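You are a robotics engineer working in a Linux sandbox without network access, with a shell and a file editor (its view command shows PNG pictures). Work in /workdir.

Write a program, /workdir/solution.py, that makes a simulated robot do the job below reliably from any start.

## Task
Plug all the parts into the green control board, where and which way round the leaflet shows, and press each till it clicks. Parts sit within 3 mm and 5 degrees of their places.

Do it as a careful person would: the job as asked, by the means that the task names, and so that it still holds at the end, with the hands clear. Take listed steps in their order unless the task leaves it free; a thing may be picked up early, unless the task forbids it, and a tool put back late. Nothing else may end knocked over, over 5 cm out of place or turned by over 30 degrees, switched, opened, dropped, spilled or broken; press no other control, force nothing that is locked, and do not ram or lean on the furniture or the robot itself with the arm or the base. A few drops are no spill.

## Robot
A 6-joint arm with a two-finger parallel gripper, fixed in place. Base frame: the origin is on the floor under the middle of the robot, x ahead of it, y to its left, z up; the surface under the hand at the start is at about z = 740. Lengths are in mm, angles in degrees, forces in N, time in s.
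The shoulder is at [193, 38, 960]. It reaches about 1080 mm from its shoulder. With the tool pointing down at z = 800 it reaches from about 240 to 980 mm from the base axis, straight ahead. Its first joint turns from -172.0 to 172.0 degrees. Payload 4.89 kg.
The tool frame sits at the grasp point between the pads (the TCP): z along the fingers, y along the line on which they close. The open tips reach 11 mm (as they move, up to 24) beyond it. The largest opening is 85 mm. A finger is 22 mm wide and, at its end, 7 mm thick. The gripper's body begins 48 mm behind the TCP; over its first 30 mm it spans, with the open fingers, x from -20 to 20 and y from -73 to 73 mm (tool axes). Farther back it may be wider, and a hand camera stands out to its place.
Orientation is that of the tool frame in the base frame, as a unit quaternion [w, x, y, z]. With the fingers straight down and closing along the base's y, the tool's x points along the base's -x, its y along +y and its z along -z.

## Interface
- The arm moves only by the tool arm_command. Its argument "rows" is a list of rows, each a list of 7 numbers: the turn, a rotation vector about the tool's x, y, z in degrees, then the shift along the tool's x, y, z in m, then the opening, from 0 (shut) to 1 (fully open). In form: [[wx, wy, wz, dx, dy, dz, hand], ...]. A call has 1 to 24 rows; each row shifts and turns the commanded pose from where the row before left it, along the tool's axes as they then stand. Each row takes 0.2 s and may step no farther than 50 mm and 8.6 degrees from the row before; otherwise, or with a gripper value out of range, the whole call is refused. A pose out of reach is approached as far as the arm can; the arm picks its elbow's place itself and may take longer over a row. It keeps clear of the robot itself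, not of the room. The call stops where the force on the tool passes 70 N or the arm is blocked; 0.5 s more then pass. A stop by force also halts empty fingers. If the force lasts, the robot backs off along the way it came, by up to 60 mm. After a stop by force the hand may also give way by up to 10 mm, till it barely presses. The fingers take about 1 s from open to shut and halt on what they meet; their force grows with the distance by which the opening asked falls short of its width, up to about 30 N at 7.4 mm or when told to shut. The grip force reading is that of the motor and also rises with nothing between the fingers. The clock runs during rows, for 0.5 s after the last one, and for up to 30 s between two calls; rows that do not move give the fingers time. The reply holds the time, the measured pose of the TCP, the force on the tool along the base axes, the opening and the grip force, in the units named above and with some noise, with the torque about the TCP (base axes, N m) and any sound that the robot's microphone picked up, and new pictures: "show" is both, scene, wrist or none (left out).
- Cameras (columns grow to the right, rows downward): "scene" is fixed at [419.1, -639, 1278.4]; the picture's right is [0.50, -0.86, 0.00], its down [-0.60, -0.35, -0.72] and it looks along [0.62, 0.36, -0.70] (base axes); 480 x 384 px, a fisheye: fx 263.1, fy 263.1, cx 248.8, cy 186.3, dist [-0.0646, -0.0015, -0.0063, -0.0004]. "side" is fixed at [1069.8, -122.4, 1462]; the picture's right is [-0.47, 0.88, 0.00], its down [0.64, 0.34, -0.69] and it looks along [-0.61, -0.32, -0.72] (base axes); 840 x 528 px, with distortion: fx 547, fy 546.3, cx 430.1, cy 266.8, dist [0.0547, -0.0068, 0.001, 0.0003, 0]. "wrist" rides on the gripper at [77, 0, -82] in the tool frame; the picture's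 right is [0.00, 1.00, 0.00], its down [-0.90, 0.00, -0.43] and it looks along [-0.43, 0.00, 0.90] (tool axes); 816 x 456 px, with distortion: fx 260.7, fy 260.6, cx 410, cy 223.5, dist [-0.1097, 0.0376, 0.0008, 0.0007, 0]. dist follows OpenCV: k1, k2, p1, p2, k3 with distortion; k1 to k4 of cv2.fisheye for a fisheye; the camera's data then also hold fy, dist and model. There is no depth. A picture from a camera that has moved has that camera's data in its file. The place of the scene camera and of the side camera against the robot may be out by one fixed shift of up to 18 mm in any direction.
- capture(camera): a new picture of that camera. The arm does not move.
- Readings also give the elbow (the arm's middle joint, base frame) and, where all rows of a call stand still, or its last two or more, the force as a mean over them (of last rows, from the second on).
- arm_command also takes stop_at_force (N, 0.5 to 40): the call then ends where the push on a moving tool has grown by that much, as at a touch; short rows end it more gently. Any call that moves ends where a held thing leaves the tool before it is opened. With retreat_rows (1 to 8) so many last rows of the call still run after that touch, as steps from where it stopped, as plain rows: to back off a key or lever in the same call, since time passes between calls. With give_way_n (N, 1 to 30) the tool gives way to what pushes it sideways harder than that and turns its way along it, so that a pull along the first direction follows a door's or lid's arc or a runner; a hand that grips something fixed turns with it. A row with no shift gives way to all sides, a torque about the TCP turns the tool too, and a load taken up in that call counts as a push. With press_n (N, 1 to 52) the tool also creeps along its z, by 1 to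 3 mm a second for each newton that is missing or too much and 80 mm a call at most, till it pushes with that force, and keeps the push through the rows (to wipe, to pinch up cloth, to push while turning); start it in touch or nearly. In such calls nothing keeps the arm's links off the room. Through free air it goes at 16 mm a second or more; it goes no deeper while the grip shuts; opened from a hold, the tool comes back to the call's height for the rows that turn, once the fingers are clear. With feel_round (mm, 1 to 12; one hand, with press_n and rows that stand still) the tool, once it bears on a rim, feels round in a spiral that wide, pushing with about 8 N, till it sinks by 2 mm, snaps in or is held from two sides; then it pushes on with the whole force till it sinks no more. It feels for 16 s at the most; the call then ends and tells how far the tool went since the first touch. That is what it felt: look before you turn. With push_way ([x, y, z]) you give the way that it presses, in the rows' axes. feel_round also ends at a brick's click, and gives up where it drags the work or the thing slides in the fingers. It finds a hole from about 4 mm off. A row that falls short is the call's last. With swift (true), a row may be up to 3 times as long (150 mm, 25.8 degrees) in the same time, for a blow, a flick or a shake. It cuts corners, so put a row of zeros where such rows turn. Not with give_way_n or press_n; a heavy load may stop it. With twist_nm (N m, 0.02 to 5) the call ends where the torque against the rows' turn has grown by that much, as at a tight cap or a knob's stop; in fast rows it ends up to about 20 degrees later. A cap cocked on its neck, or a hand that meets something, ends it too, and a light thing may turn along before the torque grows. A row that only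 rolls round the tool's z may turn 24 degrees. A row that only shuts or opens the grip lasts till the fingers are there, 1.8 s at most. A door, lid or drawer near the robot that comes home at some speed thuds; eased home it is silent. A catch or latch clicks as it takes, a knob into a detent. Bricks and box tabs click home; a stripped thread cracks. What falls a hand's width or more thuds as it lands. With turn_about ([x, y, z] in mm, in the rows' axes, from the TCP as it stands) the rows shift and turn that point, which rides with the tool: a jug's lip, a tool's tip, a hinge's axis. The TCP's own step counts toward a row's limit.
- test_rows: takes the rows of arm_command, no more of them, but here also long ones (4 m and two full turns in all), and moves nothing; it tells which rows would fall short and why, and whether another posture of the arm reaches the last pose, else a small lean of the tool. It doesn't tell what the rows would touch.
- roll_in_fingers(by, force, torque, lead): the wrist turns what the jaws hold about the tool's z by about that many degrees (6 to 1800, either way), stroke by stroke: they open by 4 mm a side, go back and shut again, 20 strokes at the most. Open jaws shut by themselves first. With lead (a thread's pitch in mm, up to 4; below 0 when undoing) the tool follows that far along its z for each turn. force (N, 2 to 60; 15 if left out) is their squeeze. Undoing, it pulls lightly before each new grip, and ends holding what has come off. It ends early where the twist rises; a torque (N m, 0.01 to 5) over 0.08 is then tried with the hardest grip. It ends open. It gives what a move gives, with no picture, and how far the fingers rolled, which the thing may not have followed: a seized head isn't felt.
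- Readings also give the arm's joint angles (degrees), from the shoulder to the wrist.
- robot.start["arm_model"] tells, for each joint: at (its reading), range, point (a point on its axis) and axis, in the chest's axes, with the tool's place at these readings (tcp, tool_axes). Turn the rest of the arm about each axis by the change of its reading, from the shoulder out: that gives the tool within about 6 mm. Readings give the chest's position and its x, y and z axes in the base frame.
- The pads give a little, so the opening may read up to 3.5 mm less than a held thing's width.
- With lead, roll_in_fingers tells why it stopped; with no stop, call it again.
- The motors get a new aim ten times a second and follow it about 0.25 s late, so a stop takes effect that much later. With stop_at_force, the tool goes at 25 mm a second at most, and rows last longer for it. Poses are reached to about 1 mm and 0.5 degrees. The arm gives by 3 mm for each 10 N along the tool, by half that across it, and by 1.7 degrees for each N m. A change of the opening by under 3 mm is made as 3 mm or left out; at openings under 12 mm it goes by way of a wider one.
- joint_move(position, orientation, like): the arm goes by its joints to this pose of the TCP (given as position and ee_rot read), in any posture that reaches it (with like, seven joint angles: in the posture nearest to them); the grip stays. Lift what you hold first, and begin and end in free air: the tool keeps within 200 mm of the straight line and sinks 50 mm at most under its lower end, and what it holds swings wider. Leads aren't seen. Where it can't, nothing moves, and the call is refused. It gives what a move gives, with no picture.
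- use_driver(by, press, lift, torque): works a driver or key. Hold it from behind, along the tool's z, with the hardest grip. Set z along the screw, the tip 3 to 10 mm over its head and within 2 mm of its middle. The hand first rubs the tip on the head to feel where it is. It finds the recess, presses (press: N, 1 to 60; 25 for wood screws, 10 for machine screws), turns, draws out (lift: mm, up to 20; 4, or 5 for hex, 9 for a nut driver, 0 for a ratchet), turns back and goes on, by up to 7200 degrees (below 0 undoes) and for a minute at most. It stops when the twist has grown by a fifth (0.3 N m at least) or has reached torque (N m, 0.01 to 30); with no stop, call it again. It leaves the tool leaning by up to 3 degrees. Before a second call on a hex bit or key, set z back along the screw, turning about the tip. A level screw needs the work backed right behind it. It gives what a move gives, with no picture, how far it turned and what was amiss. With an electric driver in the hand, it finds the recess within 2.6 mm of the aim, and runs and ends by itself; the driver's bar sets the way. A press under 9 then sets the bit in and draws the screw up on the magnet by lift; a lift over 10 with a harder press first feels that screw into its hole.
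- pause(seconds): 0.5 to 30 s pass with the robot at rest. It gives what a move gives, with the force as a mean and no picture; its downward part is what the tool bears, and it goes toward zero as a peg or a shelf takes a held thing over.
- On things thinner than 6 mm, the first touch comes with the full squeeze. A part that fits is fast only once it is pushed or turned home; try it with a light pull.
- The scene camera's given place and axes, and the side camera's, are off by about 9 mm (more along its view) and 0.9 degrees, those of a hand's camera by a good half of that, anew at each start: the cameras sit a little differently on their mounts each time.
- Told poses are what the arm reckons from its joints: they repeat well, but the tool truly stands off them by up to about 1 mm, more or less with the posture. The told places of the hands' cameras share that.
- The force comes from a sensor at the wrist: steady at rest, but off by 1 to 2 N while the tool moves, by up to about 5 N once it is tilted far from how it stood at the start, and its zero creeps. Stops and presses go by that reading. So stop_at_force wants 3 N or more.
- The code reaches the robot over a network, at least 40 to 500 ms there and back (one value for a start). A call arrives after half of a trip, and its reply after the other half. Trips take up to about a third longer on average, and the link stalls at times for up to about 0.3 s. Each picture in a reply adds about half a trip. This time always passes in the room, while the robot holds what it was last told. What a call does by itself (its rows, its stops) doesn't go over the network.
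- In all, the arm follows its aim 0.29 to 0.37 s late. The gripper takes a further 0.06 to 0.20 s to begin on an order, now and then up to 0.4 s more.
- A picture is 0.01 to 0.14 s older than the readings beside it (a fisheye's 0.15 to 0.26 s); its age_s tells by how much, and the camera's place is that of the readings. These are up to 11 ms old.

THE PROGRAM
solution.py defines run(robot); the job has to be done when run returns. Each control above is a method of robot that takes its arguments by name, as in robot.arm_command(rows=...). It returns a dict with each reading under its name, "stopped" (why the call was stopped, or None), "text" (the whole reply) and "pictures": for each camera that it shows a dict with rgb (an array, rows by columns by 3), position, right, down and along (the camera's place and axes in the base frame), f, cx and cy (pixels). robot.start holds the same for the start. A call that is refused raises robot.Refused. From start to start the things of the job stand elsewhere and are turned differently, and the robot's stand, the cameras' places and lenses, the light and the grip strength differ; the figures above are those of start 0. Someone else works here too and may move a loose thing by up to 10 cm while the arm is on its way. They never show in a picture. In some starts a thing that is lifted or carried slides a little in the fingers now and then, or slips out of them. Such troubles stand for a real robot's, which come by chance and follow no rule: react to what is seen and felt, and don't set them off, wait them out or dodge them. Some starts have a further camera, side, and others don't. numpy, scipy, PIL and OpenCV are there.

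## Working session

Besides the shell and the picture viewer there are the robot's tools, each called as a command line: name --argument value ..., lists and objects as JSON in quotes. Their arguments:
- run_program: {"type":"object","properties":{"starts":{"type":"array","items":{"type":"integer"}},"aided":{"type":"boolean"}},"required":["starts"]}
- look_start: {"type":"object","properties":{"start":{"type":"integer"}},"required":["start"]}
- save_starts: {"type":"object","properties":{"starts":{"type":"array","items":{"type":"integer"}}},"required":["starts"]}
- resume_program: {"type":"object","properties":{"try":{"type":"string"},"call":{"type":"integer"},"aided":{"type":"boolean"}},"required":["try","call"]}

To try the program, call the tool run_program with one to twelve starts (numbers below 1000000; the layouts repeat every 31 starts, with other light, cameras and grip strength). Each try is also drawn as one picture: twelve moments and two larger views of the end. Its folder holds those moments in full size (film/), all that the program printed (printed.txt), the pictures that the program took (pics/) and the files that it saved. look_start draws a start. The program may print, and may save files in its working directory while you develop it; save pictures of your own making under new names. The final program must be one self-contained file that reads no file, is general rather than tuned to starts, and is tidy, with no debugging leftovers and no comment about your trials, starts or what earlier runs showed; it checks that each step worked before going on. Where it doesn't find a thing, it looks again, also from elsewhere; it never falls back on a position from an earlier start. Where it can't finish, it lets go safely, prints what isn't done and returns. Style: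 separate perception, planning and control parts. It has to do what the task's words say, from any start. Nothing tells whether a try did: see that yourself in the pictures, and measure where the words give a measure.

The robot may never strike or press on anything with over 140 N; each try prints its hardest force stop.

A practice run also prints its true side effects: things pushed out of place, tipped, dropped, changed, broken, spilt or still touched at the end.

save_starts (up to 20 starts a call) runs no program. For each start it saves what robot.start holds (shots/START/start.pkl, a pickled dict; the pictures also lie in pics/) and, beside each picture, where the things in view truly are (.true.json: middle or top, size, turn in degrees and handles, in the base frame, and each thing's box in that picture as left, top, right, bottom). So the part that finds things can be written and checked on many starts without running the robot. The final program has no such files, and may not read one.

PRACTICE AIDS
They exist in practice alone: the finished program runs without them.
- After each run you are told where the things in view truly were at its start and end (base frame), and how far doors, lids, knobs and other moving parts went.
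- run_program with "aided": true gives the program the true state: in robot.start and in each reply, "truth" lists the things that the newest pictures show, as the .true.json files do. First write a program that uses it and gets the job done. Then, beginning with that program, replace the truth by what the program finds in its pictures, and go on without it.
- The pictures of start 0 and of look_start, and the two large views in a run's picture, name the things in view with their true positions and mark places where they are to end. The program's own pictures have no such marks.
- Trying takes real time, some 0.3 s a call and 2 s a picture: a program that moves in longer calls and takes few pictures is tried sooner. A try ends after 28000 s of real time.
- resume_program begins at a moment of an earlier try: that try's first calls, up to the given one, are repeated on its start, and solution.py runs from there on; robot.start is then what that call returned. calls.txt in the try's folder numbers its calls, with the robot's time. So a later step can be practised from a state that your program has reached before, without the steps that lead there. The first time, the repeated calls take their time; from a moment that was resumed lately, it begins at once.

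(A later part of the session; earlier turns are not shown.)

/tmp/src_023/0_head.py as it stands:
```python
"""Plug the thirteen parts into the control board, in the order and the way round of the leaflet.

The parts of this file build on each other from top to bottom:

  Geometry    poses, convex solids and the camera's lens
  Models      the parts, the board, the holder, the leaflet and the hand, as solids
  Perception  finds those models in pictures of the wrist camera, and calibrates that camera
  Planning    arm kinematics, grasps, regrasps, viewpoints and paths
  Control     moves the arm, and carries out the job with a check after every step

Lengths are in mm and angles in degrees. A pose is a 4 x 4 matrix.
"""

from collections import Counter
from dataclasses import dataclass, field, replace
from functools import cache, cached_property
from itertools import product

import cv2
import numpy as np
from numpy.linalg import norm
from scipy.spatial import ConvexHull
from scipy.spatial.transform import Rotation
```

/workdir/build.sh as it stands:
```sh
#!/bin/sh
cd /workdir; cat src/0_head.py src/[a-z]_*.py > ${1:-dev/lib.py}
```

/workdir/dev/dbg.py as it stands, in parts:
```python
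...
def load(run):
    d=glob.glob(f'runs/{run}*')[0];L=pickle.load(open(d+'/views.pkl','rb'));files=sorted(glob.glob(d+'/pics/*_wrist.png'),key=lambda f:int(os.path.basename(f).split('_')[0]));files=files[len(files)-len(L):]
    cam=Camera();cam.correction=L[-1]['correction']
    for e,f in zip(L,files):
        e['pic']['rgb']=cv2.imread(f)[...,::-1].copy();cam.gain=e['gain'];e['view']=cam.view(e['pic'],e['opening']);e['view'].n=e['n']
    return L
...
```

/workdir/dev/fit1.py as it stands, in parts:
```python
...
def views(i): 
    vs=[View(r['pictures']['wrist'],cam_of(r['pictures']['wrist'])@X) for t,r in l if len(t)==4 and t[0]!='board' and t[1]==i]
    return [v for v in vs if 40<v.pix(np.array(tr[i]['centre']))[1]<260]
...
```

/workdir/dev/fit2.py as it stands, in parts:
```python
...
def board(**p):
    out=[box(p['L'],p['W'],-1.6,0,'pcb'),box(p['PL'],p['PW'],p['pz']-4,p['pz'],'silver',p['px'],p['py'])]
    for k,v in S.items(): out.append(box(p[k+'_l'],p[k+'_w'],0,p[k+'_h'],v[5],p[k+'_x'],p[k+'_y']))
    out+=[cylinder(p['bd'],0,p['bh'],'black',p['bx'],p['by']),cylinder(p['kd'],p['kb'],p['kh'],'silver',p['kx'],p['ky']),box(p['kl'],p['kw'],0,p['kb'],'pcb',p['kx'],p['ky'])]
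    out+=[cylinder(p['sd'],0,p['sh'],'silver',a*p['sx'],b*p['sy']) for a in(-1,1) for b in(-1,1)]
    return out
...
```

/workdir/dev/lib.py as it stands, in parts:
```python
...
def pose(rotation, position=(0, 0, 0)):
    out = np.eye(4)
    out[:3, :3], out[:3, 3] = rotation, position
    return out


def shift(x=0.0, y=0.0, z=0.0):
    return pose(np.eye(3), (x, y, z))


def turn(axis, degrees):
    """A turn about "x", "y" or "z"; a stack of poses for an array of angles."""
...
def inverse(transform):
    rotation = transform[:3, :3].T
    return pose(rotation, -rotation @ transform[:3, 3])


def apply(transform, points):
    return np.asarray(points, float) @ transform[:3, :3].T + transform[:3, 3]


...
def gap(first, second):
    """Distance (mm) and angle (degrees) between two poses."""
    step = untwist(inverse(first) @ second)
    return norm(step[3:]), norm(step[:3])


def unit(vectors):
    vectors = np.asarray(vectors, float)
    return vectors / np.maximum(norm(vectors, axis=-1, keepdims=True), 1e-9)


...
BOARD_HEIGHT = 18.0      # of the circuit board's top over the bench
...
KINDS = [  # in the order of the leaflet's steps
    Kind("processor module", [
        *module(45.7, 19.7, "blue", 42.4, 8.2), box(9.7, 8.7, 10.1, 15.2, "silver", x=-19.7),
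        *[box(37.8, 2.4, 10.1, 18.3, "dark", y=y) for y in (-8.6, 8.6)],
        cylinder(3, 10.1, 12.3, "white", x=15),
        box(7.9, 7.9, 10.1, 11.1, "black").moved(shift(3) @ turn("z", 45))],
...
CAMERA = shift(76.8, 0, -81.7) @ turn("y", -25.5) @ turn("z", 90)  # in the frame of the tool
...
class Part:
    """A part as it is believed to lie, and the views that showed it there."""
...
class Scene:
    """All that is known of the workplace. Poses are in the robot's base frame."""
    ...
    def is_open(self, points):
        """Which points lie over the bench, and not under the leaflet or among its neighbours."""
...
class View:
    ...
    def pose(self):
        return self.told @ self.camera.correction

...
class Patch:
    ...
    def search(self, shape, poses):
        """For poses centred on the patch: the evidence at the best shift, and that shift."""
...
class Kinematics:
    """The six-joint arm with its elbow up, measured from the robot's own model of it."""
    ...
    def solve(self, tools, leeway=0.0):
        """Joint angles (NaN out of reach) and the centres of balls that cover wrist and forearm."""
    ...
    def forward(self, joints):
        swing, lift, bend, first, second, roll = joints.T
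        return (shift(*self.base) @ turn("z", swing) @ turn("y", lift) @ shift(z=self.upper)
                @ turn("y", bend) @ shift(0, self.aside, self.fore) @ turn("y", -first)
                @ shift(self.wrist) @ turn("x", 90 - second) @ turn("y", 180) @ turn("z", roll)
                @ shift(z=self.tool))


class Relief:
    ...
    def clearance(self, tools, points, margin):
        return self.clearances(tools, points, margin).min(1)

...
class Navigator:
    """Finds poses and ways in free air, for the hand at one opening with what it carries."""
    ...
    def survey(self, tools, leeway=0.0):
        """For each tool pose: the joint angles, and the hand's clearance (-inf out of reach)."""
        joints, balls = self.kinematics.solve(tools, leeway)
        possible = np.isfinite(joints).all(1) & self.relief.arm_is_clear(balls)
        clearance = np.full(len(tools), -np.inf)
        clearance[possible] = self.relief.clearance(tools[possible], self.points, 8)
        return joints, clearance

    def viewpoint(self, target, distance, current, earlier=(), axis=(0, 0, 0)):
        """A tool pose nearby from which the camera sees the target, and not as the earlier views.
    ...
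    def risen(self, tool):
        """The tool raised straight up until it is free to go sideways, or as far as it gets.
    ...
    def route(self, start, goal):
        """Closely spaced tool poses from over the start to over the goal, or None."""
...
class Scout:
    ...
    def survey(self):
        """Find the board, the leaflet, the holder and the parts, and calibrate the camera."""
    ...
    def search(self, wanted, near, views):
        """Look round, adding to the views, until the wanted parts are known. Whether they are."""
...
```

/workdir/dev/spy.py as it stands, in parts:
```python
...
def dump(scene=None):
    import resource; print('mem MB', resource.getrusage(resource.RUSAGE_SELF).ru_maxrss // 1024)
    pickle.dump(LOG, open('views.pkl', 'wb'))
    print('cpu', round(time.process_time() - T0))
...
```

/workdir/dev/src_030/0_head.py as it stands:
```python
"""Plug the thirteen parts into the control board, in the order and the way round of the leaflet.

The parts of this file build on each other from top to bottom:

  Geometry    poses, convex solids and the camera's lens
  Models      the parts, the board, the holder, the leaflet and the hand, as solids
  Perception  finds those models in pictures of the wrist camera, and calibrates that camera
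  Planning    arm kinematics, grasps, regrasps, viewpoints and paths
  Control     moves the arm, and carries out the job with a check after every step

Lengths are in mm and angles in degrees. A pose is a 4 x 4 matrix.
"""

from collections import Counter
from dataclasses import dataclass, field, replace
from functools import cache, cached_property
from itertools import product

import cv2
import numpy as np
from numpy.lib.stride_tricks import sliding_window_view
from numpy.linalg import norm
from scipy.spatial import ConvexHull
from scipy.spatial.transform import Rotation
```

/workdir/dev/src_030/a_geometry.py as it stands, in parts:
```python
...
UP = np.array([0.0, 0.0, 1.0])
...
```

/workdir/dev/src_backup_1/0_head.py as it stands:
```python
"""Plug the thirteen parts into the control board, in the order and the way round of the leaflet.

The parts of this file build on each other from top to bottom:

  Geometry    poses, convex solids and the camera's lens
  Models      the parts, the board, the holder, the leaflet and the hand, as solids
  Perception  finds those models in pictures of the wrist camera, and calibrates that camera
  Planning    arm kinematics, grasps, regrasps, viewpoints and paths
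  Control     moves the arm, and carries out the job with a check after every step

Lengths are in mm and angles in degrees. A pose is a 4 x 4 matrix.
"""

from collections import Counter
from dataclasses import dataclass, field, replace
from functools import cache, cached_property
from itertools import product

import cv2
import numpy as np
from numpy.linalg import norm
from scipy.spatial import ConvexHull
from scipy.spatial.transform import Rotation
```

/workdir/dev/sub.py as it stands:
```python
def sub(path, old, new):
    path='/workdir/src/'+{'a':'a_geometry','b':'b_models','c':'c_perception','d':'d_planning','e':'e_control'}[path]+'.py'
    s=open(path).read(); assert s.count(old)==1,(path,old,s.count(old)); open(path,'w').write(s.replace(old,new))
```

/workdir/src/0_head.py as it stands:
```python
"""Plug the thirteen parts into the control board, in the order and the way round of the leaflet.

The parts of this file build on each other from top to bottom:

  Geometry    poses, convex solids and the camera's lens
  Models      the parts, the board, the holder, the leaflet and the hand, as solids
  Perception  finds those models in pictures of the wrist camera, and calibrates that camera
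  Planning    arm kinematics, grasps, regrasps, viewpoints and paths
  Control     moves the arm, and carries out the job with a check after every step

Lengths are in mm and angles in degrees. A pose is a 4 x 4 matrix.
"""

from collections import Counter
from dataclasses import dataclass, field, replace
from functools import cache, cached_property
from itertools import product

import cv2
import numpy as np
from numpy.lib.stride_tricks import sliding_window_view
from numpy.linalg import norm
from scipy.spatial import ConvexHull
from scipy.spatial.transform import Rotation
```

```bash
cd /workdir && grep -n "^class Scene" -A125 src/c_perception.py; cat dev/spy.py; sed -n '/^def find_leaflet/,/^def /p' src/c_perception.py; grep -n "LEAFLET" src/b_models.py; cat runs/023_start8/printed.txt | grep -B6 -A3 "no free way" | cut -c1-200 | head -40
```

```text
# ---------------- development only ----------------
import pickle, time, sys, traceback
np.set_printoptions(precision=2, suppress=True, linewidth=200)
LOG = []
def heading(vector):
    return float(np.degrees(np.arctan2(vector[1], vector[0])))
T0 = time.process_time()
class Spy:
    def __init__(s, robot): s._r = robot; s.start = robot.start; s.Refused = robot.Refused; s.n = 0; s.truth = robot.start.get('truth')
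    def arm_command(s, **k):
        r = s._r.arm_command(**k); s.n += 1
        if r.get('pictures'): s.truth = r.get('truth')
        opts = {a: b for a, b in k.items() if a not in ('rows', 'push_way')}
        if (r['stopped'] and 'as was asked' not in r['stopped']) or r.get('heard') or k.get('press_n', 0) > 1:
            print(f"   #{s.n} t{r['time_s']} {opts} heard={r.get('heard')} went={r.get('the tool went since the first touch')} F={r['force']} w={r['grip_width']} :: {str(r['stopped'])[:100]}")
        return r
_view = Scout.view
def view(self):
    pic = {}
    orig = self.arm.picture
    def picture():
        pic['p'] = orig(); return pic['p']
    self.arm.picture = picture
    try: v = _view(self)
    finally: del self.arm.picture
    sc = self.scene; v.n = self.arm.robot.n
    LOG.append(dict(n=v.n, who=[f.name for f in traceback.extract_stack()[-5:-1]], pic={k: x for k, x in pic['p'].items() if k != 'rgb'}, opening=self.arm.opening,
                    correction=self.camera.correction.copy(), gain=self.camera.gain.copy(), board=sc.board, leaflet=sc.leaflet, holder=sc.holder,
                    loose=[(p.kind.name, p.pose) for p in sc.loose], seated=[(k.name, s) for k, s in sc.seated], extra=(sc.edges, sc.clutter, sc.bench_points),
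                    hold=None if self.arm.hold is None else (self.arm.hold.kind.name, self.arm.hold.in_tool), truth=self.arm.robot.truth,
                    offset=self.arm.offset.copy(), miss=untwist(inverse(self.arm.aim) @ self.arm.tool), time=self.arm.reading['time_s']))
    if self.arm.hold is not None and self.arm.robot.truth:
        h = self.arm.hold; mid = apply(v.tool @ h.in_tool, h.kind.shape.middle)
        c = [t for t in self.arm.robot.truth if t['name'] == h.kind.name and 'centre' in t]
        if c:
            t = min(c, key=lambda t: norm(t['centre'] - mid)); T = v.tool @ h.in_tool
            print(f'  v{len(LOG) - 1} TRUE-held d(tool)', (t['centre'] - mid) @ v.tool[:3, :3], 'tilt', t.get('tilt'), f'vs {angle_between(T[:3, 2], UP):.1f} yaw', t.get('yaw'), f'vs {heading(T[:3, 0]):.1f}')
    return v
Scout.view = view
def dump(scene=None):
    import resource; print('mem MB', resource.getrusage(resource.RUSAGE_SELF).ru_maxrss // 1024)
    pickle.dump(LOG, open('views.pkl', 'wb'))
    print('cpu', round(time.process_time() - T0))
def note(*a):
    def f(x):
        if isinstance(x, Verdict): return f'[ev {x.evidence:.0f} c {x.colour:.2f} o {x.outline:.2f} q {x.quality:.2f} s {x.score:.0f}]'
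        if isinstance(x, float): return f'{x:.2f}'
        return str(x)
    print(f'  v{len(LOG) - 1}', *map(f, a))
def find_leaflet(views, scene):
    """Score and pose of the leaflet, by its long white lower edge that faces the board."""
    cell = 3.0
    x, y = np.meshgrid(np.arange(-80, 81) * cell, np.arange(-24, 25) * cell)
    across, foot = np.abs(x) < LEAFLET_WIDTH / 2, (y > 0) & (y < 25)
    template = (share(across & (y > 0) & (y < 14)) - share(across & (y < 0) & (y > -14))
                + 0.5 * share(across & (y > 45)) - 0.5 * share(across & (y < -14) & (y > -40))
                + 0.15 * share(across & foot) - 0.15 * share(~across & foot))
    image = mosaic(views, scene.bench, 540, cell, brightness)
    score, at = match_flat(image, template, cell, np.arange(0, 360, 1.5), (-150, 150), (90, 300))
    return score, scene.bench @ at


def find_holder(views, scene):
154:LEAFLET_WIDTH, LEAFLET_TOP = 420.0, 270.0
155:LEAFLET = [box(LEAFLET_WIDTH + 30, 300, 0, 10 * step + 10, "white", y=146 + 5 * step)
156:           for step in range(int(LEAFLET_TOP / 10))]
159:    *[box(600, 400, 0, LEAFLET_TOP, "table", x, 230) for x in (-620, 620)],
295:            solids += [solid.moved(self.leaflet) for solid in LEAFLET + NEIGHBOURS]
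302:        is_open = (x < 440) & (y < np.where(x < LEAFLET_WIDTH / 2 + 20, 0, 60))
  v53 touch 8.69 None
  v53 grip 17.70 17.80 [-0.5, -0.4, 0.9] [ 0.18 -0.27 -0.36 -0.34 -0.08 -0.47]
  v55 in hand 0.00 [0. 0. 0.] 0.7870336 down [ 0.18 -0.01  0.98]
  v55 board [-0.11  0.22  0.03  0.  ] 7
DROP radio module aside [36.35 19.87 28.11] at [-108.66  -22.4    76.61] call 251
radio module: dropped on purpose
radio module: there is no free way for the arm
radio module: there is no free way for the arm
radio module: there is no free way for the arm
radio module: there is no free way for the arm
radio module: there is no free way for the arm
radio module: there is no free way for the arm
radio module: there is no free way for the arm
radio module: there is no free way for the arm
radio module: there is no free way for the arm
radio module: there is no free way for the arm
GAVE UP
                                                                                                                                                                                                        
mem MB 436
```

save_starts --starts '[95]'

```text
shots/95: start.pkl, pics/000_scene.true.json, pics/000_wrist.true.json, pics/000_side.true.json
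```

View /workdir/runs/032_start95/pics/604_wrist.png

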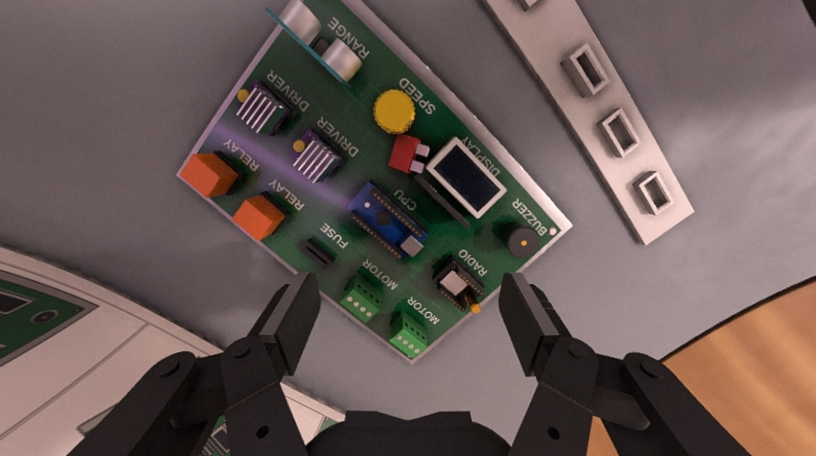

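```bash
cd /workdir && sed -n 150,165p src/b_models.py; sed -n 225,305p src/b_models.py; grep -n "^class Camera" -A50 src/c_perception.py; grep -n "^CAMERA" -A3 src/*.py; cat dev/base.py | head -40
```

```text
                  box(length, width, top, top + 0.05, "table", x))], spacing=2.5)
POCKET_ENTRY = 11.0      # a part first meets the holder this far above its place there

# The leaflet's frame: the middle of its lower edge, with y pointing away from the board.
LEAFLET_WIDTH, LEAFLET_TOP = 420.0, 270.0
LEAFLET = [box(LEAFLET_WIDTH + 30, 300, 0, 10 * step + 10, "white", y=146 + 5 * step)
           for step in range(int(LEAFLET_TOP / 10))]
NEIGHBOURS = [  # room left for whatever stands beside and behind it, and for the wall
    *[box(500, 400, 0, 70, "table", x, -200) for x in (-650, 650)],
    *[box(600, 400, 0, LEAFLET_TOP, "table", x, 230) for x in (-620, 620)],
    box(1900, 400, 0, 2000, "table", y=480)]

CAMERA = shift(76.8, 0, -81.7) @ turn("y", -25.5) @ turn("z", 90)  # in the frame of the tool
FULL_OPENING = 85.0
PAD_WIDTH, PAD_LENGTH = 22.0, 37.5

    loose: list = field(default_factory=list)
    seated: list = field(default_factory=list)      # (kind, seat)
    tried: list = field(default_factory=list)       # grasps that haven't got the part in yet
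    edges: list = field(default_factory=list)       # of the bench: (normal, offset, overhang)
    clutter: np.ndarray = None                      # points over leads and other low things
    bench_points: np.ndarray = None                 # a grid over what is surely bench

    @property
    def bench(self):
        """A frame on the bench top, under the board."""
        return self.board @ shift(z=-BOARD_HEIGHT)

    @property
    def unfitted(self):
        """The kinds of which a socket is still empty."""
        return [kind for kind in KINDS if self.free_seats(kind)]

    @property
    def surplus(self):
        """Loose parts that outnumber their free sockets: one of them has been mistaken."""
        counts = Counter(part.kind for part in self.loose)
        return [part for part in self.loose if counts[part.kind] > len(self.free_seats(part.kind))]

    def lacking(self, wanted):
        """The kinds in this list of which fewer loose parts are known than it holds."""
        return list(Counter(wanted) - Counter(part.kind for part in self.loose))

    def near(self, part, distance):
        """The other loose parts within a distance of this one."""
        return [other for other in self.loose
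                if other is not part and norm(other.middle - part.middle) < distance]

    def free_seats(self, kind):
        return [seat for seat in kind.seats if (kind, seat) not in self.seated]

    def seat_under(self, kind, at):
        """The free seat in whose socket a part at this pose stands the right way round, if any."""
        for seat, twin in product(self.free_seats(kind), kind.twins):
            miss = untwist(inverse(self.board @ shift(*seat)) @ at @ twin)
            if norm(miss[:3]) < 12 and norm(miss[3:5]) < 2.2 and -3 < miss[5] < kind.entry - 2.5:
                return seat
        return None

    def sockets(self, kind):
        """The poses in which a part of this kind is home in a free socket."""
        return [self.board @ shift(*seat) for seat in self.free_seats(kind)]

    def pockets(self, kind):
        """The poses in which a part of this kind can stand in the holder."""
        return [self.holder @ shift(x, side * y, z) @ turn("z", 90 - 90 * side)
                for (x, y, z), side in product(kind.pockets, (1, -1)) if self.holder is not None]

    def pocket_under(self, kind, at):
        """The one of those poses that is close to this pose, if any."""
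        return next((pocket for pocket in self.pockets(kind)
                     if np.less(gap(at, pocket), (4.5, 15)).all()), None)

    def is_over_board(self, point):
        return (np.abs(apply(inverse(self.board), point)[:2]) < BOARD.high[:2]).all()

    def things(self, without=None):
        """(shape, pose) of the board, the holder and the parts."""
        things = [(BOARD, self.board)]
        things += [(kind.shape, self.board @ shift(*seat)) for kind, seat in self.seated]
        things += [(part.kind.shape, part.pose) for part in self.loose if part is not without]
        return things + ([] if self.holder is None else [(HOLDER, self.holder)])

    def obstacles(self, without=None):
        solids = [solid.moved(at) for shape, at in self.things(without) for solid in shape.solids]
        if self.leaflet is not None:
            solids += [solid.moved(self.leaflet) for solid in LEAFLET + NEIGHBOURS]
        return solids

    def is_open(self, points):
        """Which points lie over the bench, and not under the leaflet or among its neighbours."""
        local = apply(inverse(self.leaflet), points)
        x, y = np.abs(local[..., 0]), local[..., 1]
        is_open = (x < 440) & (y < np.where(x < LEAFLET_WIDTH / 2 + 20, 0, 60))
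        for normal, offset, overhang in self.edges:
            is_open &= points @ normal < offset + overhang
        return is_open
42:class Camera:
43-    """What is learnt of a camera: how it truly sits on its mount, and its colour balance."""
44-
45-    def __init__(self):
46-        self.correction = np.eye(4)
47-        self.gain = np.array([0.85, 0.95, 0.88])
48-
49-    def view(self, picture, opening=None, scene=None):
50-        view = View(self, picture, opening)
51-        if scene is not None and scene.board is not None:
52-            self._balance(view, scene)
53-        burnt = (view.rgb.max(-1) > 248) & (view.rgb.min(-1) > 205)
54-        view.rgb *= np.float32(self.gain)
55-        view.rgb[burnt] = view.rgb[burnt].max(-1, keepdims=True)
56-        return view
57-
58-    def _balance(self, view, scene):
59-        """Set the gains so that the bench round the board looks as in the palette."""
60-        points = np.array(list(product(range(-300, 301, 6), range(-300, 301, 6), [0])))
61-        points = apply(scene.bench, points[(np.abs(points) > (125, 95, 0)).any(1)])
62-        if scene.leaflet is not None:
63-            points = points[apply(inverse(scene.leaflet), points)[:, 1] < -10]
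64-        colours, seen = view.sample(points[None])
65-        balanced = colours[seen] * self.gain
66-        grey = colours[seen][np.ptp(balanced, axis=1) < 0.22 * balanced.mean(1)]
67-        if len(grey) > 150:
68-            level = grey.mean(1)
69-            usual = np.abs(level / np.percentile(level, 62) - 1) < 0.07
70-            self.gain = np.divide(PALETTE["table"], np.median(grey[usual], 0))
71-
72-
73-class View:
74-    """One picture with its camera's pose; for the wrist camera, with the hand masked out."""
75-
76-    def __init__(self, camera, picture, opening):
77-        self.camera, self.lens = camera, Lens(picture)
78-        self.rgb = picture["rgb"].astype(np.float32)
79-        left, _, right = np.linalg.svd(np.array([picture[k] for k in ("right", "down", "along")]).T)
80-        self.told = pose(left @ right, picture["position"])
81-        self.free = np.zeros(self.rgb.shape[:2], np.uint8)
82-        self.free[2:-2, 2:-2] = 1
83-        if opening is not None:
84-            fingers = finger(opening)
85-            for solid in [*fingers, *[s.moved(turn("z", 180)) for s in fingers], *PALM[:1]]:
86-                pixels = self.pixels(apply(self.tool, Shape([solid], 4).edge_samples[0]))
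87-                pixels = pixels[pixels[:, 0] > -1e3]
88-                if len(pixels):
89-                    cv2.fillConvexPoly(self.free, cv2.convexHull(np.int32(pixels + 0.5)), 0)
90-            self.free = cv2.erode(self.free, np.ones((3, 3), np.uint8))
91-
92-    @property
src/b_models.py:162:CAMERA = shift(76.8, 0, -81.7) @ turn("y", -25.5) @ turn("z", 90)  # in the frame of the tool
src/b_models.py-163-FULL_OPENING = 85.0
src/b_models.py-164-PAD_WIDTH, PAD_LENGTH = 22.0, 37.5
src/b_models.py-165-
--
src/b_models.py:195:CAMERA_BODY = box(28, 28, -28, 2, "black").moved(CAMERA)
src/b_models.py-196-
src/b_models.py-197-
src/b_models.py-198-@dataclass(eq=False)
import numpy as np, cv2, pickle, os, time
from scipy.spatial.transform import Rotation as Rot
def pose(R,p):
    T=np.eye(4);T[:3,:3]=R;T[:3,3]=p;return T
def inv(T):
    return pose(T[:3,:3].T,-T[:3,:3].T@T[:3,3])
def rz(a): return Rot.from_euler('z',a,degrees=True).as_matrix()
def ry(a): return Rot.from_euler('y',a,degrees=True).as_matrix()
def rx(a): return Rot.from_euler('x',a,degrees=True).as_matrix()
DOWN=np.diag([-1.,1,-1])
def tool_of(r):
    w,x,y,z=r['ee_rot']
    return pose(Rot.from_quat([x,y,z,w]).as_matrix(),r['position'])
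CAM=pose(np.array([[0,1,0],[-0.902,0,-0.4317],[-0.4317,0,0.902]]).T,[77.4,0,-82])
def rows_between(A,B,hand,step=40,turn=7):
    D=inv(A)@B
    rv=Rot.from_matrix(D[:3,:3]).as_rotvec()
    n=max(1,int(np.ceil(max(np.linalg.norm(D[:3,3])/step,np.degrees(np.linalg.norm(rv))/turn))))
    rows=[];P=np.eye(4)
    for i in range(1,n+1):
        Q=pose(Rot.from_rotvec(rv*i/n).as_matrix(),D[:3,3]*i/n)
        E=inv(P)@Q;P=Q
        rows.append([*np.degrees(Rot.from_matrix(E[:3,:3]).as_rotvec()).tolist(),*(E[:3,3]/1000).tolist(),hand])
    return rows
class Arm:
    def __init__(s,robot):
        s.r=robot;s.last=robot.start;s.hand=1.0;s.log=[]
    @property
    def T(s): return tool_of(s.last)
    def cmd(s,rows,**k):
        s.last=s.r.arm_command(rows=rows,**k)
        if s.last['stopped']: print('STOP',s.last['stopped'])
        return s.last
    def go(s,B,step=40,turn=7,**k):
        rows=rows_between(s.T,B,s.hand,step,turn)
        for i in range(0,len(rows),24):
            r=s.cmd(rows[i:i+24],**k)
            if r['stopped']: break
        E=inv(B)@s.T
        return np.round(E[:3,3],2),round(np.degrees(Rot.from_matrix(E[:3,:3]).magnitude()),2)
```

```bash
cd /workdir && ./build.sh && cat > dev/t54.py <<'E'
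import sys,json,pickle,types
sys.path.insert(0,'/workdir/dev')
from lib import *
np.set_printoptions(precision=1,suppress=True,linewidth=200)
st=pickle.load(open('/workdir/shots/95/start.pkl','rb'))
K=Kinematics(st)
def cam(n):
    p=json.load(open(f'/workdir/runs/032_start95/pics/{n:03d}_wrist.json'))
    l,_,r=np.linalg.svd(np.array([p[k] for k in ('right','down','along')]).T)
    return pose(l@r,p['position'])
tool=cam(433)@inverse(CAMERA)
print(tool, K.solve(tool[None],5)[0])
for dy in (-75,-70,-65,-60,-55):
  for yaw in (-37,-35,-33):
    sc=Scene(); sc.board=shift(625,285,740+BOARD_HEIGHT)@turn('z',-44)
    R=turn('z',yaw-90+0)
    sc.leaflet=shift(829,479,740)@turn('z',-35)@turn('z',yaw+35)
    # leaflet normal: away from board
    away=unit(np.array([829-605,479-308,0.]))
    for a in (yaw,yaw+90,yaw-90,yaw+180):
        if turn('z',a)[:3,1]@away>0.8: sc.leaflet=shift(829,479,740)@turn('z',a)@shift(y=dy)
    nav=Navigator(K,sc,85)
    v=types.SimpleNamespace(origin=cam(433)[:3,3],pose=cam(433))
    goal=nav.viewpoint(np.array([561,506,743.]),145,tool,[v])
    ends=np.array([nav.risen(tool),nav.risen(goal)])
    j,c=nav.survey(ends,5)
    print(dy,yaw,heading if 0 else '',(goal@CAMERA)[:3,3],j[0],j[1],c,nav.route(tool,goal) is not None)
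E
python3 dev/t54.py; cat shots/95/pics/000_scene.true.json | head -c 1500
```

```text
[[ -1.    0.2  -0.  611.6]
 [  0.2   1.    0.1 490.5]
 [  0.    0.1  -1.  801.6]
 [  0.    0.    0.    1. ]] [[ 28.8  43.2  83.5 130.3  82.9  38.4]]
-75 -37  [590.5 557.1 875.5] [ 28.8  43.2  83.5 130.3  82.9  38.4] [ 32.   46.   72.1 102.5  92.3 123.4] [15.2 24.4] True
-75 -35  [590.5 557.1 875.5] [ 28.8  42.8  83.4 129.8  82.9  38.4] [ 32.   46.   72.1 102.5  92.3 123.4] [ 9.8 24.4] True
-75 -33  [590.5 557.1 875.5] [ 28.8  42.   83.1 128.7  82.9  38.4] [ 32.   46.   72.1 102.5  92.3 123.4] [ 9.8 24.4] True
-70 -37  [590.5 557.1 875.5] [ 28.8  43.2  83.5 130.3  82.9  38.4] [ 32.   46.   72.1 102.5  92.3 123.4] [20.  24.4] True
-70 -35  [590.5 557.1 875.5] [ 28.8  43.2  83.5 130.3  82.9  38.4] [ 32.   46.   72.1 102.5  92.3 123.4] [14.8 24.4] True
-70 -33  [590.5 557.1 875.5] [ 28.8  42.8  83.4 129.8  82.9  38.4] [ 32.   46.   72.1 102.5  92.3 123.4] [ 9.8 24.4] True
-65 -37  [590.5 557.1 875.5] [ 28.8  43.2  83.5 130.3  82.9  38.4] [ 32.   46.   72.1 102.5  92.3 123.4] [20.  24.4] True
-65 -35  [590.5 557.1 875.5] [ 28.8  43.2  83.5 130.3  82.9  38.4] [ 32.   46.   72.1 102.5  92.3 123.4] [20.  24.4] True
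-65 -33  [590.5 557.1 875.5] [ 28.8  43.2  83.5 130.3  82.9  38.4] [ 32.   46.   72.1 102.5  92.3 123.4] [14.8 24.4] True
-60 -37  [590.5 557.1 875.5] [ 28.8  43.2  83.5 130.3  82.9  38.4] [ 32.   46.   72.1 102.5  92.3 123.4] [20.  24.4] True
-60 -35  [590.5 557.1 875.5] [ 28.8  43.2  83.5 130.3  82.9  38.4] [ 32.   46.   72.1 102.5  92.3 123.4] [20.  24.4] True
-60 -33  [590.5 557.1 875.5] [ 28.8  43.2  83.5 130.3  82.9  38.4] [ 32.   46.   72.1 102.5  92.3 123.4] [20.  24.4] True
-55 -37  [590.5 557.1 875.5] [ 28.8  43.2  83.5 130.3  82.9  38.4] [ 32.   46.   72.1 102.5  92.3 123.4] [20.  24.4] True
-55 -35  [590.5 557.1 875.5] [ 28.8  43.2  83.5 130.3  82.9  38.4] [ 32.   46.   72.1 102.5  92.3 123.4] [20.  24.4] True
-55 -33  [590.5 557.1 875.5] [ 28.8  43.2  83.5 130.3  82.9  38.4] [ 32.   46.   72.1 102.5  92.3 123.4] [20.  24.4] True
{"time_s": 0.0, "things": [{"name": "carrier board", "centre": [605.0, 308.0, 759.0], "size": [220.0, 160.0, 38.0], "yaw": -45.0, "tilt": 0, "foot_top_z": [740.0, 778.0], "box": [217, 230, 272, 251]}, {"name": "processor module", "centre": [331.0, 334.0, 749.0], "size": [48.0, 20.0, 18.0], "yaw": -6.0, "tilt": 0, "foot_top_z": [740.0, 758.0], "box": [182, 247, 193, 256]}, {"name": "motor driver", "centre": [661.0, 418.0, 751.0], "size": [24.0, 18.0, 21.0], "yaw": 99.0, "tilt": 0, "foot_top_z": [740.0, 761.0]}, {"name": "motor driver", "centre": [731.0, 204.0, 751.0], "size": [24.0, 18.0, 21.0], "yaw": -36.0, "tilt": 0, "foot_top_z": [740.0, 761.0]}, {"name": "radio module", "centre": [461.0, 408.0, 749.0], "size": [30.0, 18.0, 26.0], "yaw": -175.0, "tilt": 91, "foot_top_z": [740.0, 758.0]}, {"name": "relay", "centre": [621.0, 95.0, 748.0], "size": [19.0, 16.0, 22.0], "yaw": 152.0, "tilt": 90, "foot_top_z": [740.0, 755.0]}, {"name": "relay",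 "centre": [698.0, 94.0, 748.0], "size": [19.0, 16.0, 22.0], "yaw": -130.0, "tilt": 90, "foot_top_z": [740.0, 755.0]}, {"name": "terminal block", "centre": [367.0, 237.0, 746.0], "size": [21.0, 13.0, 20.0], "yaw": -121.0, "tilt": 90, "foot_top_z": [740.0, 753.0]}, {"name": "terminal block", "centre": [505.0, 462.0, 746.0], "size": [21.0, 13.0, 20.0], "yaw": 143.0, "tilt": 90, "foot_top_z": [740.0, 753.0]}, {"name": "blade fuse", "centre": [561.0, 506.0, 743.0], "size": [19.0, 5.0, 20.0], "yaw": -128.0, "tilt": 90, "foot_top_z": [740.0, 745.
```

View /workdir/runs/032_start95/pics/433_wrist.png

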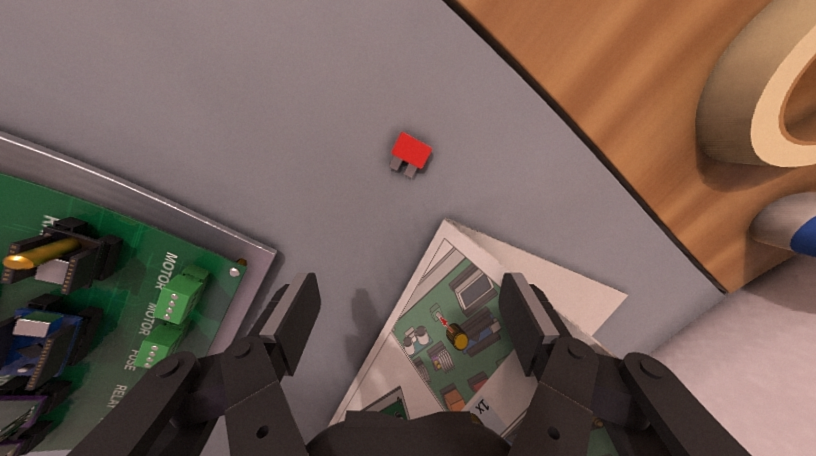

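```bash
cd /workdir && nproc && ls runs/*/views.pkl | wc -l && ls runs/02[89]*/views.pkl runs/031*/views.pkl | tr '\n' ' ' && cat > dev/t55.py <<'E'
import sys,json,pickle,types,glob,re,os
sys.path.insert(0,'/workdir/dev')
os.environ['OMP_NUM_THREADS']='1';os.environ['OPENBLAS_NUM_THREADS']='1'
from lib import *
from multiprocessing import Pool
np.set_printoptions(precision=1,suppress=True,linewidth=200)
def scene_of(f):
    L=pickle.load(open(f,'rb'));e=[x for x in L if x['extra'][2] is not None][0]
    s=int(re.search(r'start(\d+)',f).group(1))
    cand=[p for p in glob.glob('/workdir/shots/*/start.pkl') if int(p.split('/')[-2])%31==s%31]
    if not cand: return None
    K=Kinematics(pickle.load(open(cand[0],'rb')))
    kinds={k.name:k for k in KINDS}
    sc=Scene();sc.board,sc.leaflet,sc.holder=e['board'],e['leaflet'],e['holder'];sc.edges,sc.clutter,sc.bench_points=e['extra']
    sc.loose=[Part(kinds[n],p) for n,p in e['loose']]
    return K,sc
def job(f):
    r=scene_of(f)
    if r is None: return []
    K,sc=r;rng=np.random.default_rng(1);nav=Navigator(K,sc,85);cur=nav.viewpoint(sc.board[:3,3],200,sc.board@shift(z=200)@turn('y',180))
    fails=[];n=0
    for i in range(40):
        t=apply(sc.leaflet,np.array([rng.uniform(-330,330),rng.uniform(-110,30),3]))
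        if not sc.is_open(t): continue
        ea=[]
        for k in range(3):
            g=nav.viewpoint(t,145,cur,ea)
            if g is None: break
            n+=1
            if nav.route(cur,g) is None: fails.append((f,cur,g,t,k));break
            cur=g;c=g@CAMERA;ea.append(types.SimpleNamespace(origin=c[:3,3],pose=c))
    print(f[-30:],n,len(fails),flush=True)
    return fails
if __name__=='__main__':
    fs=sorted(glob.glob('/workdir/runs/02[89]*/views.pkl'))
    with Pool(4) as p: out=sum(p.map(job,fs),[])
    pickle.dump(out,open('/workdir/dev/routefails.pkl','wb'))
E
time python3 dev/t55.py
```

```text
2
81
runs/028_start62/views.pkl runs/028_start63/views.pkl runs/028_start64/views.pkl runs/028_start65/views.pkl runs/028_start66/views.pkl runs/028_start67/views.pkl runs/028_start68/views.pkl runs/028_start69/views.pkl runs/029_start70/views.pkl runs/029_start71/views.pkl runs/029_start72/views.pkl runs/029_start73/views.pkl runs/029_start74/views.pkl runs/029_start75/views.pkl runs/029_start76/views.pkl runs/029_start77/views.pkl runs/029_start78/views.pkl runs/029_start79/views.pkl runs/031_start43/views.pkl runs/031_start46/views.pkl runs/031_start49/views.pkl runs/031_start53/views.pkl runs/031_start57/views.pkl runs/031_start58/views.pkl dir/runs/028_start66/views.pkl 87 0
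dir/runs/028_start62/views.pkl 86 1
dir/runs/028_start64/views.pkl 83 3
dir/runs/028_start68/views.pkl 86 1
dir/runs/028_start67/views.pkl 86 1
dir/runs/028_start63/views.pkl 86 1
dir/runs/028_start65/views.pkl 84 2
dir/runs/028_start69/views.pkl 84 2
dir/runs/029_start70/views.pkl 86 1
dir/runs/029_start76/views.pkl 86 2
dir/runs/029_start72/views.pkl 87 1
dir/runs/029_start74/views.pkl 86 1
dir/runs/029_start71/views.pkl 86 1
dir/runs/029_start77/views.pkl 87 1
dir/runs/029_start73/views.pkl 86 1
dir/runs/029_start75/views.pkl 87 2
dir/runs/029_start78/views.pkl 86 1
dir/runs/029_start79/views.pkl 86 1
real	0m27.030s
user	0m46.495s
sys	0m2.650s
```

```bash
cd /workdir && cat > dev/t56.py <<'E'
from t55 import *
F=pickle.load(open('/workdir/dev/routefails.pkl','rb'))
for f,cur,g,t,k in F:
    K,sc=scene_of(f);nav=Navigator(K,sc,85)
    ends=np.array([nav.risen(cur),nav.risen(g)]);j,c=nav.survey(ends,5)
    L=inverse(sc.leaflet)
    print(f[-17:-10],k,apply(L,ends[0,:3,3]),apply(L,ends[1,:3,3]),j[0],j[1],c)
E
cd dev && python3 t56.py
```

```text
start62 1 [256.5   0.4  65. ] [322.7   2.9  79.1] [-78.6  40.6  86.  125.1  88.  -68.8] [-78.   35.8 104.9 161.5 105.4  48.6] [28.  36.2]
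start63 1 [257.    9.1  63.5] [280.8 -57.   60.7] [-77.2  42.4  84.8 131.5  94.1 -46.8] [ -75.8   37.8   92.1  127.1   99.1 -146.4] [23.5 17.8]
start64 2 [-278.2  -72.5   68.2] [-293.2  -74.3   71.3] [ 32.3  42.5  79.4 106.3  82.6 142.7] [ 45.   37.7 101.9 154.5 114.8 109.6] [19.6 16.4]
start64 0 [217.1  -0.7  79.2] [198.6 -53.6  63.5] [  -1.    74.4   26.2  104.4   51.9 -108.1] [   5.3   66.2   37.6  107.4   85.2 -144. ] [29.  23.5]
start64 0 [217.1  -0.7  79.2] [-183.3  -58.9   53.7] [  -1.    74.4   26.2  104.4   51.9 -108.1] [ 31.3  44.8  79.5 118.8  99.  -58.3] [29.  16.9]
start65 1 [341.5 -45.7  62.2] [266.5 -23.1  70.6] [ 20.2  24.1 119.  148.1  96.  149.3] [ 21.6  27.5 116.8 159.2  85.  -66.7] [20.7 24.4]
start65 0 [266.9  -8.5  72.5] [307.8 -56.6  53.7] [ 28.6  33.3  98.5 128.1 104.1 138.3] [ 17.3  24.9 120.5 151.   81.1 122.7] [29.1 16.9]
start67 1 [256.9   2.5  65. ] [323.2   2.   79.1] [-75.8  55.3  57.7 111.6  87.9 -66. ] [-74.8  47.1  81.8 148.9 106.5  51.7] [28.  36.2]
start68 1 [256.    1.7  64.4] [324.2   0.1  79.1] [-90.2  46.8  75.8 126.8  89.9 -79.9] [-92.1  43.3  90.7 157.8 100.   35.2] [25.8 36.2]
start69 1 [257.3   4.1  65. ] [323.5   1.4  79.1] [-76.7  42.6  82.2 123.4  88.  -66.9] [-75.7  37.3 101.5 159.1 106.2  50.8] [28.  36.2]
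start69 0 [-202.9  -79.3   79.6] [271.9   6.7  72.5] [-39.2  68.3  37.6 122.7 109.5  47.9] [-72.8  40.9  88.  135.7 102.9  95.7] [41.  18.3]
start70 1 [255.   -9.7  64.4] [284.  -58.4  60.7] [-69.2  44.7  79.9 128.5  91.4 -58.9] [ -67.    42.1   83.5  121.4   98.6 -137.5] [25.8 17.8]
start71 1 [200.2 -56.7  53.7] [279.3 -15.8  71.3] [-69.9  47.6  75.3 122.  100.5 -84.8] [-88.2  44.   87.1 140.6  62.8 -18. ] [15.5 16.4]
start72 2 [279.1 -45.1  68.2] [316.6   9.2  79.1] [  24.8   41.2   82.   108.    98.1 -145.6] [ 19.7  35.2 107.9 168.   96.6  27.6] [19.6 34.6]
start73 1 [257.    2.7  65. ] [323.2   2.   79.1] [-76.2  53.3  61.6 113.6  88.  -66.4] [-75.3  45.7  84.8 150.6 106.4  51.2] [28.  36.2]
start74 1 [256.4   7.3  63.5] [282.7 -57.8  60.7] [-81.   39.2  91.2 134.9  93.9 -50.6] [ -79.7   34.6   98.4  130.8   99.3 -150.4] [23.5 17.8]
start75 2 [278.8 -44.9  68.2] [316.7   9.1  79.1] [  19.2   37.5   89.   112.1   99.6 -151. ] [ 12.6  32.7 113.  171.2  93.6  21.2] [19.6 34.6]
start75 2 [278.9   6.4  68.2] [233.2  13.2  82. ] [ 17.1  34.6 105.  155.4  96.9  84.7] [ 15.1  37.3 114.1 187.9  81.  -11.9] [19.6 38.8]
start76 1 [255.1  -5.1  64.4] [279.4 -56.3  60.7] [-75.8  53.8  62.1 120.   91.  -65.4] [ -73.9   50.4   67.8  115.1   99.  -144.5] [25.8 17.8]
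start76 2 [215.8  20.9  79.1] [236.1 -34.   68.2] [-75.3  52.1  73.1 150.5  85.2 -23.7] [ -79.4   51.    68.   120.2   72.8 -147.8] [28.7 19.6]
start77 2 [267.1  -9.8  72.5] [323.3   1.8  79.1] [-72.7  44.2  83.5 140.6  83.1 -61.2] [-69.1  44.2  87.  149.5 108.4  57.4] [29.1 36.2]
start78 1 [257.8   5.6  65. ] [323.8   0.8  79.1] [-76.9  45.   77.6 121.2  88.  -67.1] [-76.   39.3  97.6 157.2 106.1  50.6] [28.  36.2]
start79 1 [256.8   1.7  65. ] [323.    2.4  79.1] [-82.5  47.5  72.8 118.7  88.1 -72.7] [-82.5  41.3  94.1 157.3 103.8  44.2] [28.  36.2]
```

```bash
cd /workdir/dev && python3 - <<'E'
from sub import sub
sub('d','''        for lift, straight in product((0, 15, 35, 70, 120, 200, 300), (True, False)):
            if straight:
                tools = self.kinematics.forward(postures)
                tools[:, :3, 3] = line + lift * bump * UP
            else:
                tools = self.kinematics.forward(postures - lift / 12 * bump * (0, 1, 0, 1, 0, 0))
''','''        inward = unit((self.kinematics.base - line) * (1, 1, 0))
        for back, lift, straight in product((0, 60, 140), (0, 15, 35, 70, 120, 200, 300), (1, 0)):
            if straight:
                tools = self.kinematics.forward(postures)
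                tools[:, :3, 3] = line + lift * bump * UP
            else:
                tools = self.kinematics.forward(postures - lift / 12 * bump * (0, 1, 0, 1, 0, 0))
            tools[:, :3, 3] += back * bump * inward
''')
E
cd .. && ./build.sh && grep -n "^def unit" -A4 src/a_geometry.py && cat > dev/t57.py <<'E'
from t55 import *
import time
F=pickle.load(open('/workdir/dev/routefails.pkl','rb'))
for f,cur,g,t,k in F:
    K,sc=scene_of(f);nav=Navigator(K,sc,85);t0=time.time()
    r=nav.route(cur,g)
    print(f[-17:-10],k,r is not None,round(time.time()-t0,2), None if r is None else (apply(inverse(sc.leaflet),r[60,:3,3])))
E
cd dev; python3 t57.py
```

```text
67:def unit(vectors):
68-    vectors = np.asarray(vectors, float)
69-    return vectors / np.maximum(norm(vectors, axis=-1, keepdims=True), 1e-9)
70-
71-
start62 1 True 0.07 [ 360.5 -197.6  288.6]
start63 1 True 0.05 [ 319.5 -162.7  299.3]
start64 2 True 0.03 [-294.6 -132.7   69.7]
start64 0 True 0.05 [  86.8 -128.4  387.6]
start64 0 True 0.07 [ -52.3 -151.5  366.5]
start65 1 True 0.05 [ 367.4 -142.5  234.7]
start65 0 False 0.07 None
start67 1 True 0.07 [ 361.8 -207.8  340. ]
start68 1 True 0.05 [286.  -95.8 238.9]
start69 1 False 0.07 None
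start69 0 True 0.05 [ 71.8 -83.3 376. ]
start70 1 True 0.05 [ 329.4 -125.3  233.8]
start71 1 True 0.03 [254.5 -94.4  62.5]
start72 2 False 0.07 None
start73 1 True 0.07 [ 359.3 -207.3  333.9]
start74 1 True 0.04 [ 299.3 -101.2  155.5]
start75 2 False 0.07 None
start75 2 False 0.07 None
start76 1 True 0.05 [ 320.1 -180.   343.1]
start76 2 False 0.07 None
start77 2 False 0.07 None
start78 1 False 0.07 None
start79 1 True 0.06 [ 329.6 -134.8  125.1]
```

```bash
cd /workdir/dev && cat > t58.py <<'E'
from t55 import *
F=pickle.load(open('/workdir/dev/routefails.pkl','rb'))
for f,cur,g,t,k in F:
    K,sc=scene_of(f);self=Navigator(K,sc,85)
    if self.route(cur,g) is not None: continue
    ends=np.array([self.risen(cur),self.risen(g)]);joints,clearance=self.survey(ends,5)
    shares = np.linspace(0, 1, 121)[:, None]
    bump = np.sin(np.pi * shares) ** 0.7
    wanted = min(5, clearance.min() - 1) + min(12, gap(*ends)[0] / 15) * bump[:, 0] ** 2
    postures = joints[0] + shares * (joints[1] - joints[0])
    line = (1 - shares) * ends[0, :3, 3] + shares * ends[1, :3, 3]
    inward = unit((self.kinematics.base - line) * (1, 1, 0))
    print(f[-17:-10], 'inward in leaflet frame',inward[60]@sc.leaflet[:3,:3])
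    for back,lift in ((0,0),(60,15),(140,35),(140,300)):
        tools=K.forward(postures);tools[:,:3,3]=line+lift*bump*UP+back*bump*inward
        a,c=self.survey(tools,5)
        print('  ',back,lift,''.join('J' if np.isnan(x).any() else 'A' if np.isinf(y) else 'h' if y<=w else '.' for x,y,w in zip(a,c,wanted)))
E
python3 t58.py
```

```text
start65 inward in leaflet frame [ 0.6 -0.8  0. ]
   0 0 .....................................hhhhhhhhhhhhhhhhhhhhhhhhhhhhhhhhhhhhhhhhhhhhhhhhhhhhhhhhhhhhhhhhhhhhhhhhh...........
   60 15 .........hhhhhhhhhhhh....................................................................................................
   140 35 ....hhh..................................................................................................................
   140 300 ....hhh..................................................................................................................
start69 inward in leaflet frame [ 0.3 -0.9  0. ]
   0 0 ..............hhhhhhhhhhhhhhhhhhhhhhhhhhhhhhhhhhhhhhhhhhhhhhhhhhhhhhhhhhh......hhhhhhhhhhhhhh............................
   60 15 .........hhhhhhhhhhhhhhhhhhhhhh..........................................................................................
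   140 35 ......hhhh...............................................................................................................
   140 300 ......hhhh...............................................................................................................
start72 inward in leaflet frame [ 0.5 -0.9  0. ]
   0 0 .....hhhhhhhhhhhhhhhhhhhhhhhhhhhhhhhhhh............hhhhhhhhhhhhhhhhhhhhhhhhhhhhhhhhhhhhhhhhhhhhhhhhhhhhhhhh.h............
   60 15 ...hhhhhhhhhhhhhhhhhhh...................................................................................................
   140 35 ..hhhhhhhh...............................................................................................................
   140 300 ..hhhhhhhh...............................................................................................................
start75 inward in leaflet frame [ 0.4 -0.9  0. ]
   0 0 .....hhhhhhhhhhhhhhhhhhhhhhhhhhhhhhhhh............hhhhhhhhhhhhhhhhhhhhhhhhhhhhhhhhhhhhhhhhhhhhhhhhhhhhhhhhhhhhhhh...h....
   60 15 ...hhhhhhhhhhhhhhhhhh....................................................................................................
   140 35 ..hhhhhhhh...............................................................................................................
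   140 300 ..hhhhhhhh...............................................................................................................
start75 inward in leaflet frame [ 0.4 -0.9  0. ]
   0 0 ....hhhhhhhhhhhhhhhhhhhhhhhhhhhhhhhhhhhhhhhhhhhhhhhhhhhhhhhhhhhhhhhhhhhhhhhhhhhhhhhhhhhhhhhhhhhhh.....hhhhhhhhhhhhhhhhhh.
   60 15 ....................................................................................................................hhhh.
   140 35 .......................................................................................................................h.
   140 300 .......................................................................................................................h.
start76 inward in leaflet frame [ 0.4 -0.9  0. ]
   0 0 ...........hhhhhhhhhhhhhhhhhhhhhhhhhhhhhhhhhhhhhhhhhhhhhhhhhhhhhhhhhhhhhhhhhhhhhhhhhhhhhhhhhhhhhhhhhhhhhhhhhhhhhhhhhhhhh.
   60 15 .................................................................................................hhhhhhhhhhhhhhhhhhhhhhh.
   140 35 ...............................................................................................................hhhhhhhhh.
   140 300 ...............................................................................................................hhhhhhhhh.
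start77 inward in leaflet frame [ 0.4 -0.9  0. ]
   0 0 .hhhhhhhhhhhhhhhhhhhhhhhhhhhhhhhhhhhhhhhhhhhhhhhhhhhhhhhhhhhhhhhh........................................................
   60 15 .hhhhhhhhhhhhhhhhhhhh....................................................................................................
   140 35 .hhhhh...................................................................................................................
   140 300 .hhhhh...................................................................................................................
start78 inward in leaflet frame [ 0.3 -1.   0. ]
   0 0 ..............hhhhhhhhhhhhhhhhhhhhhhhhhhhhhhhhhhhhhhhhhhhhhhhhhhhhhhhhhhhh....hhhhhhhhhhhhhhh............................
   60 15 ........hhhhhhhhhhhhhhhhhhhhhhh..........................................................................................
   140 35 .....hhhhh...............................................................................................................
   140 300 .....hhhhh...............................................................................................................
```

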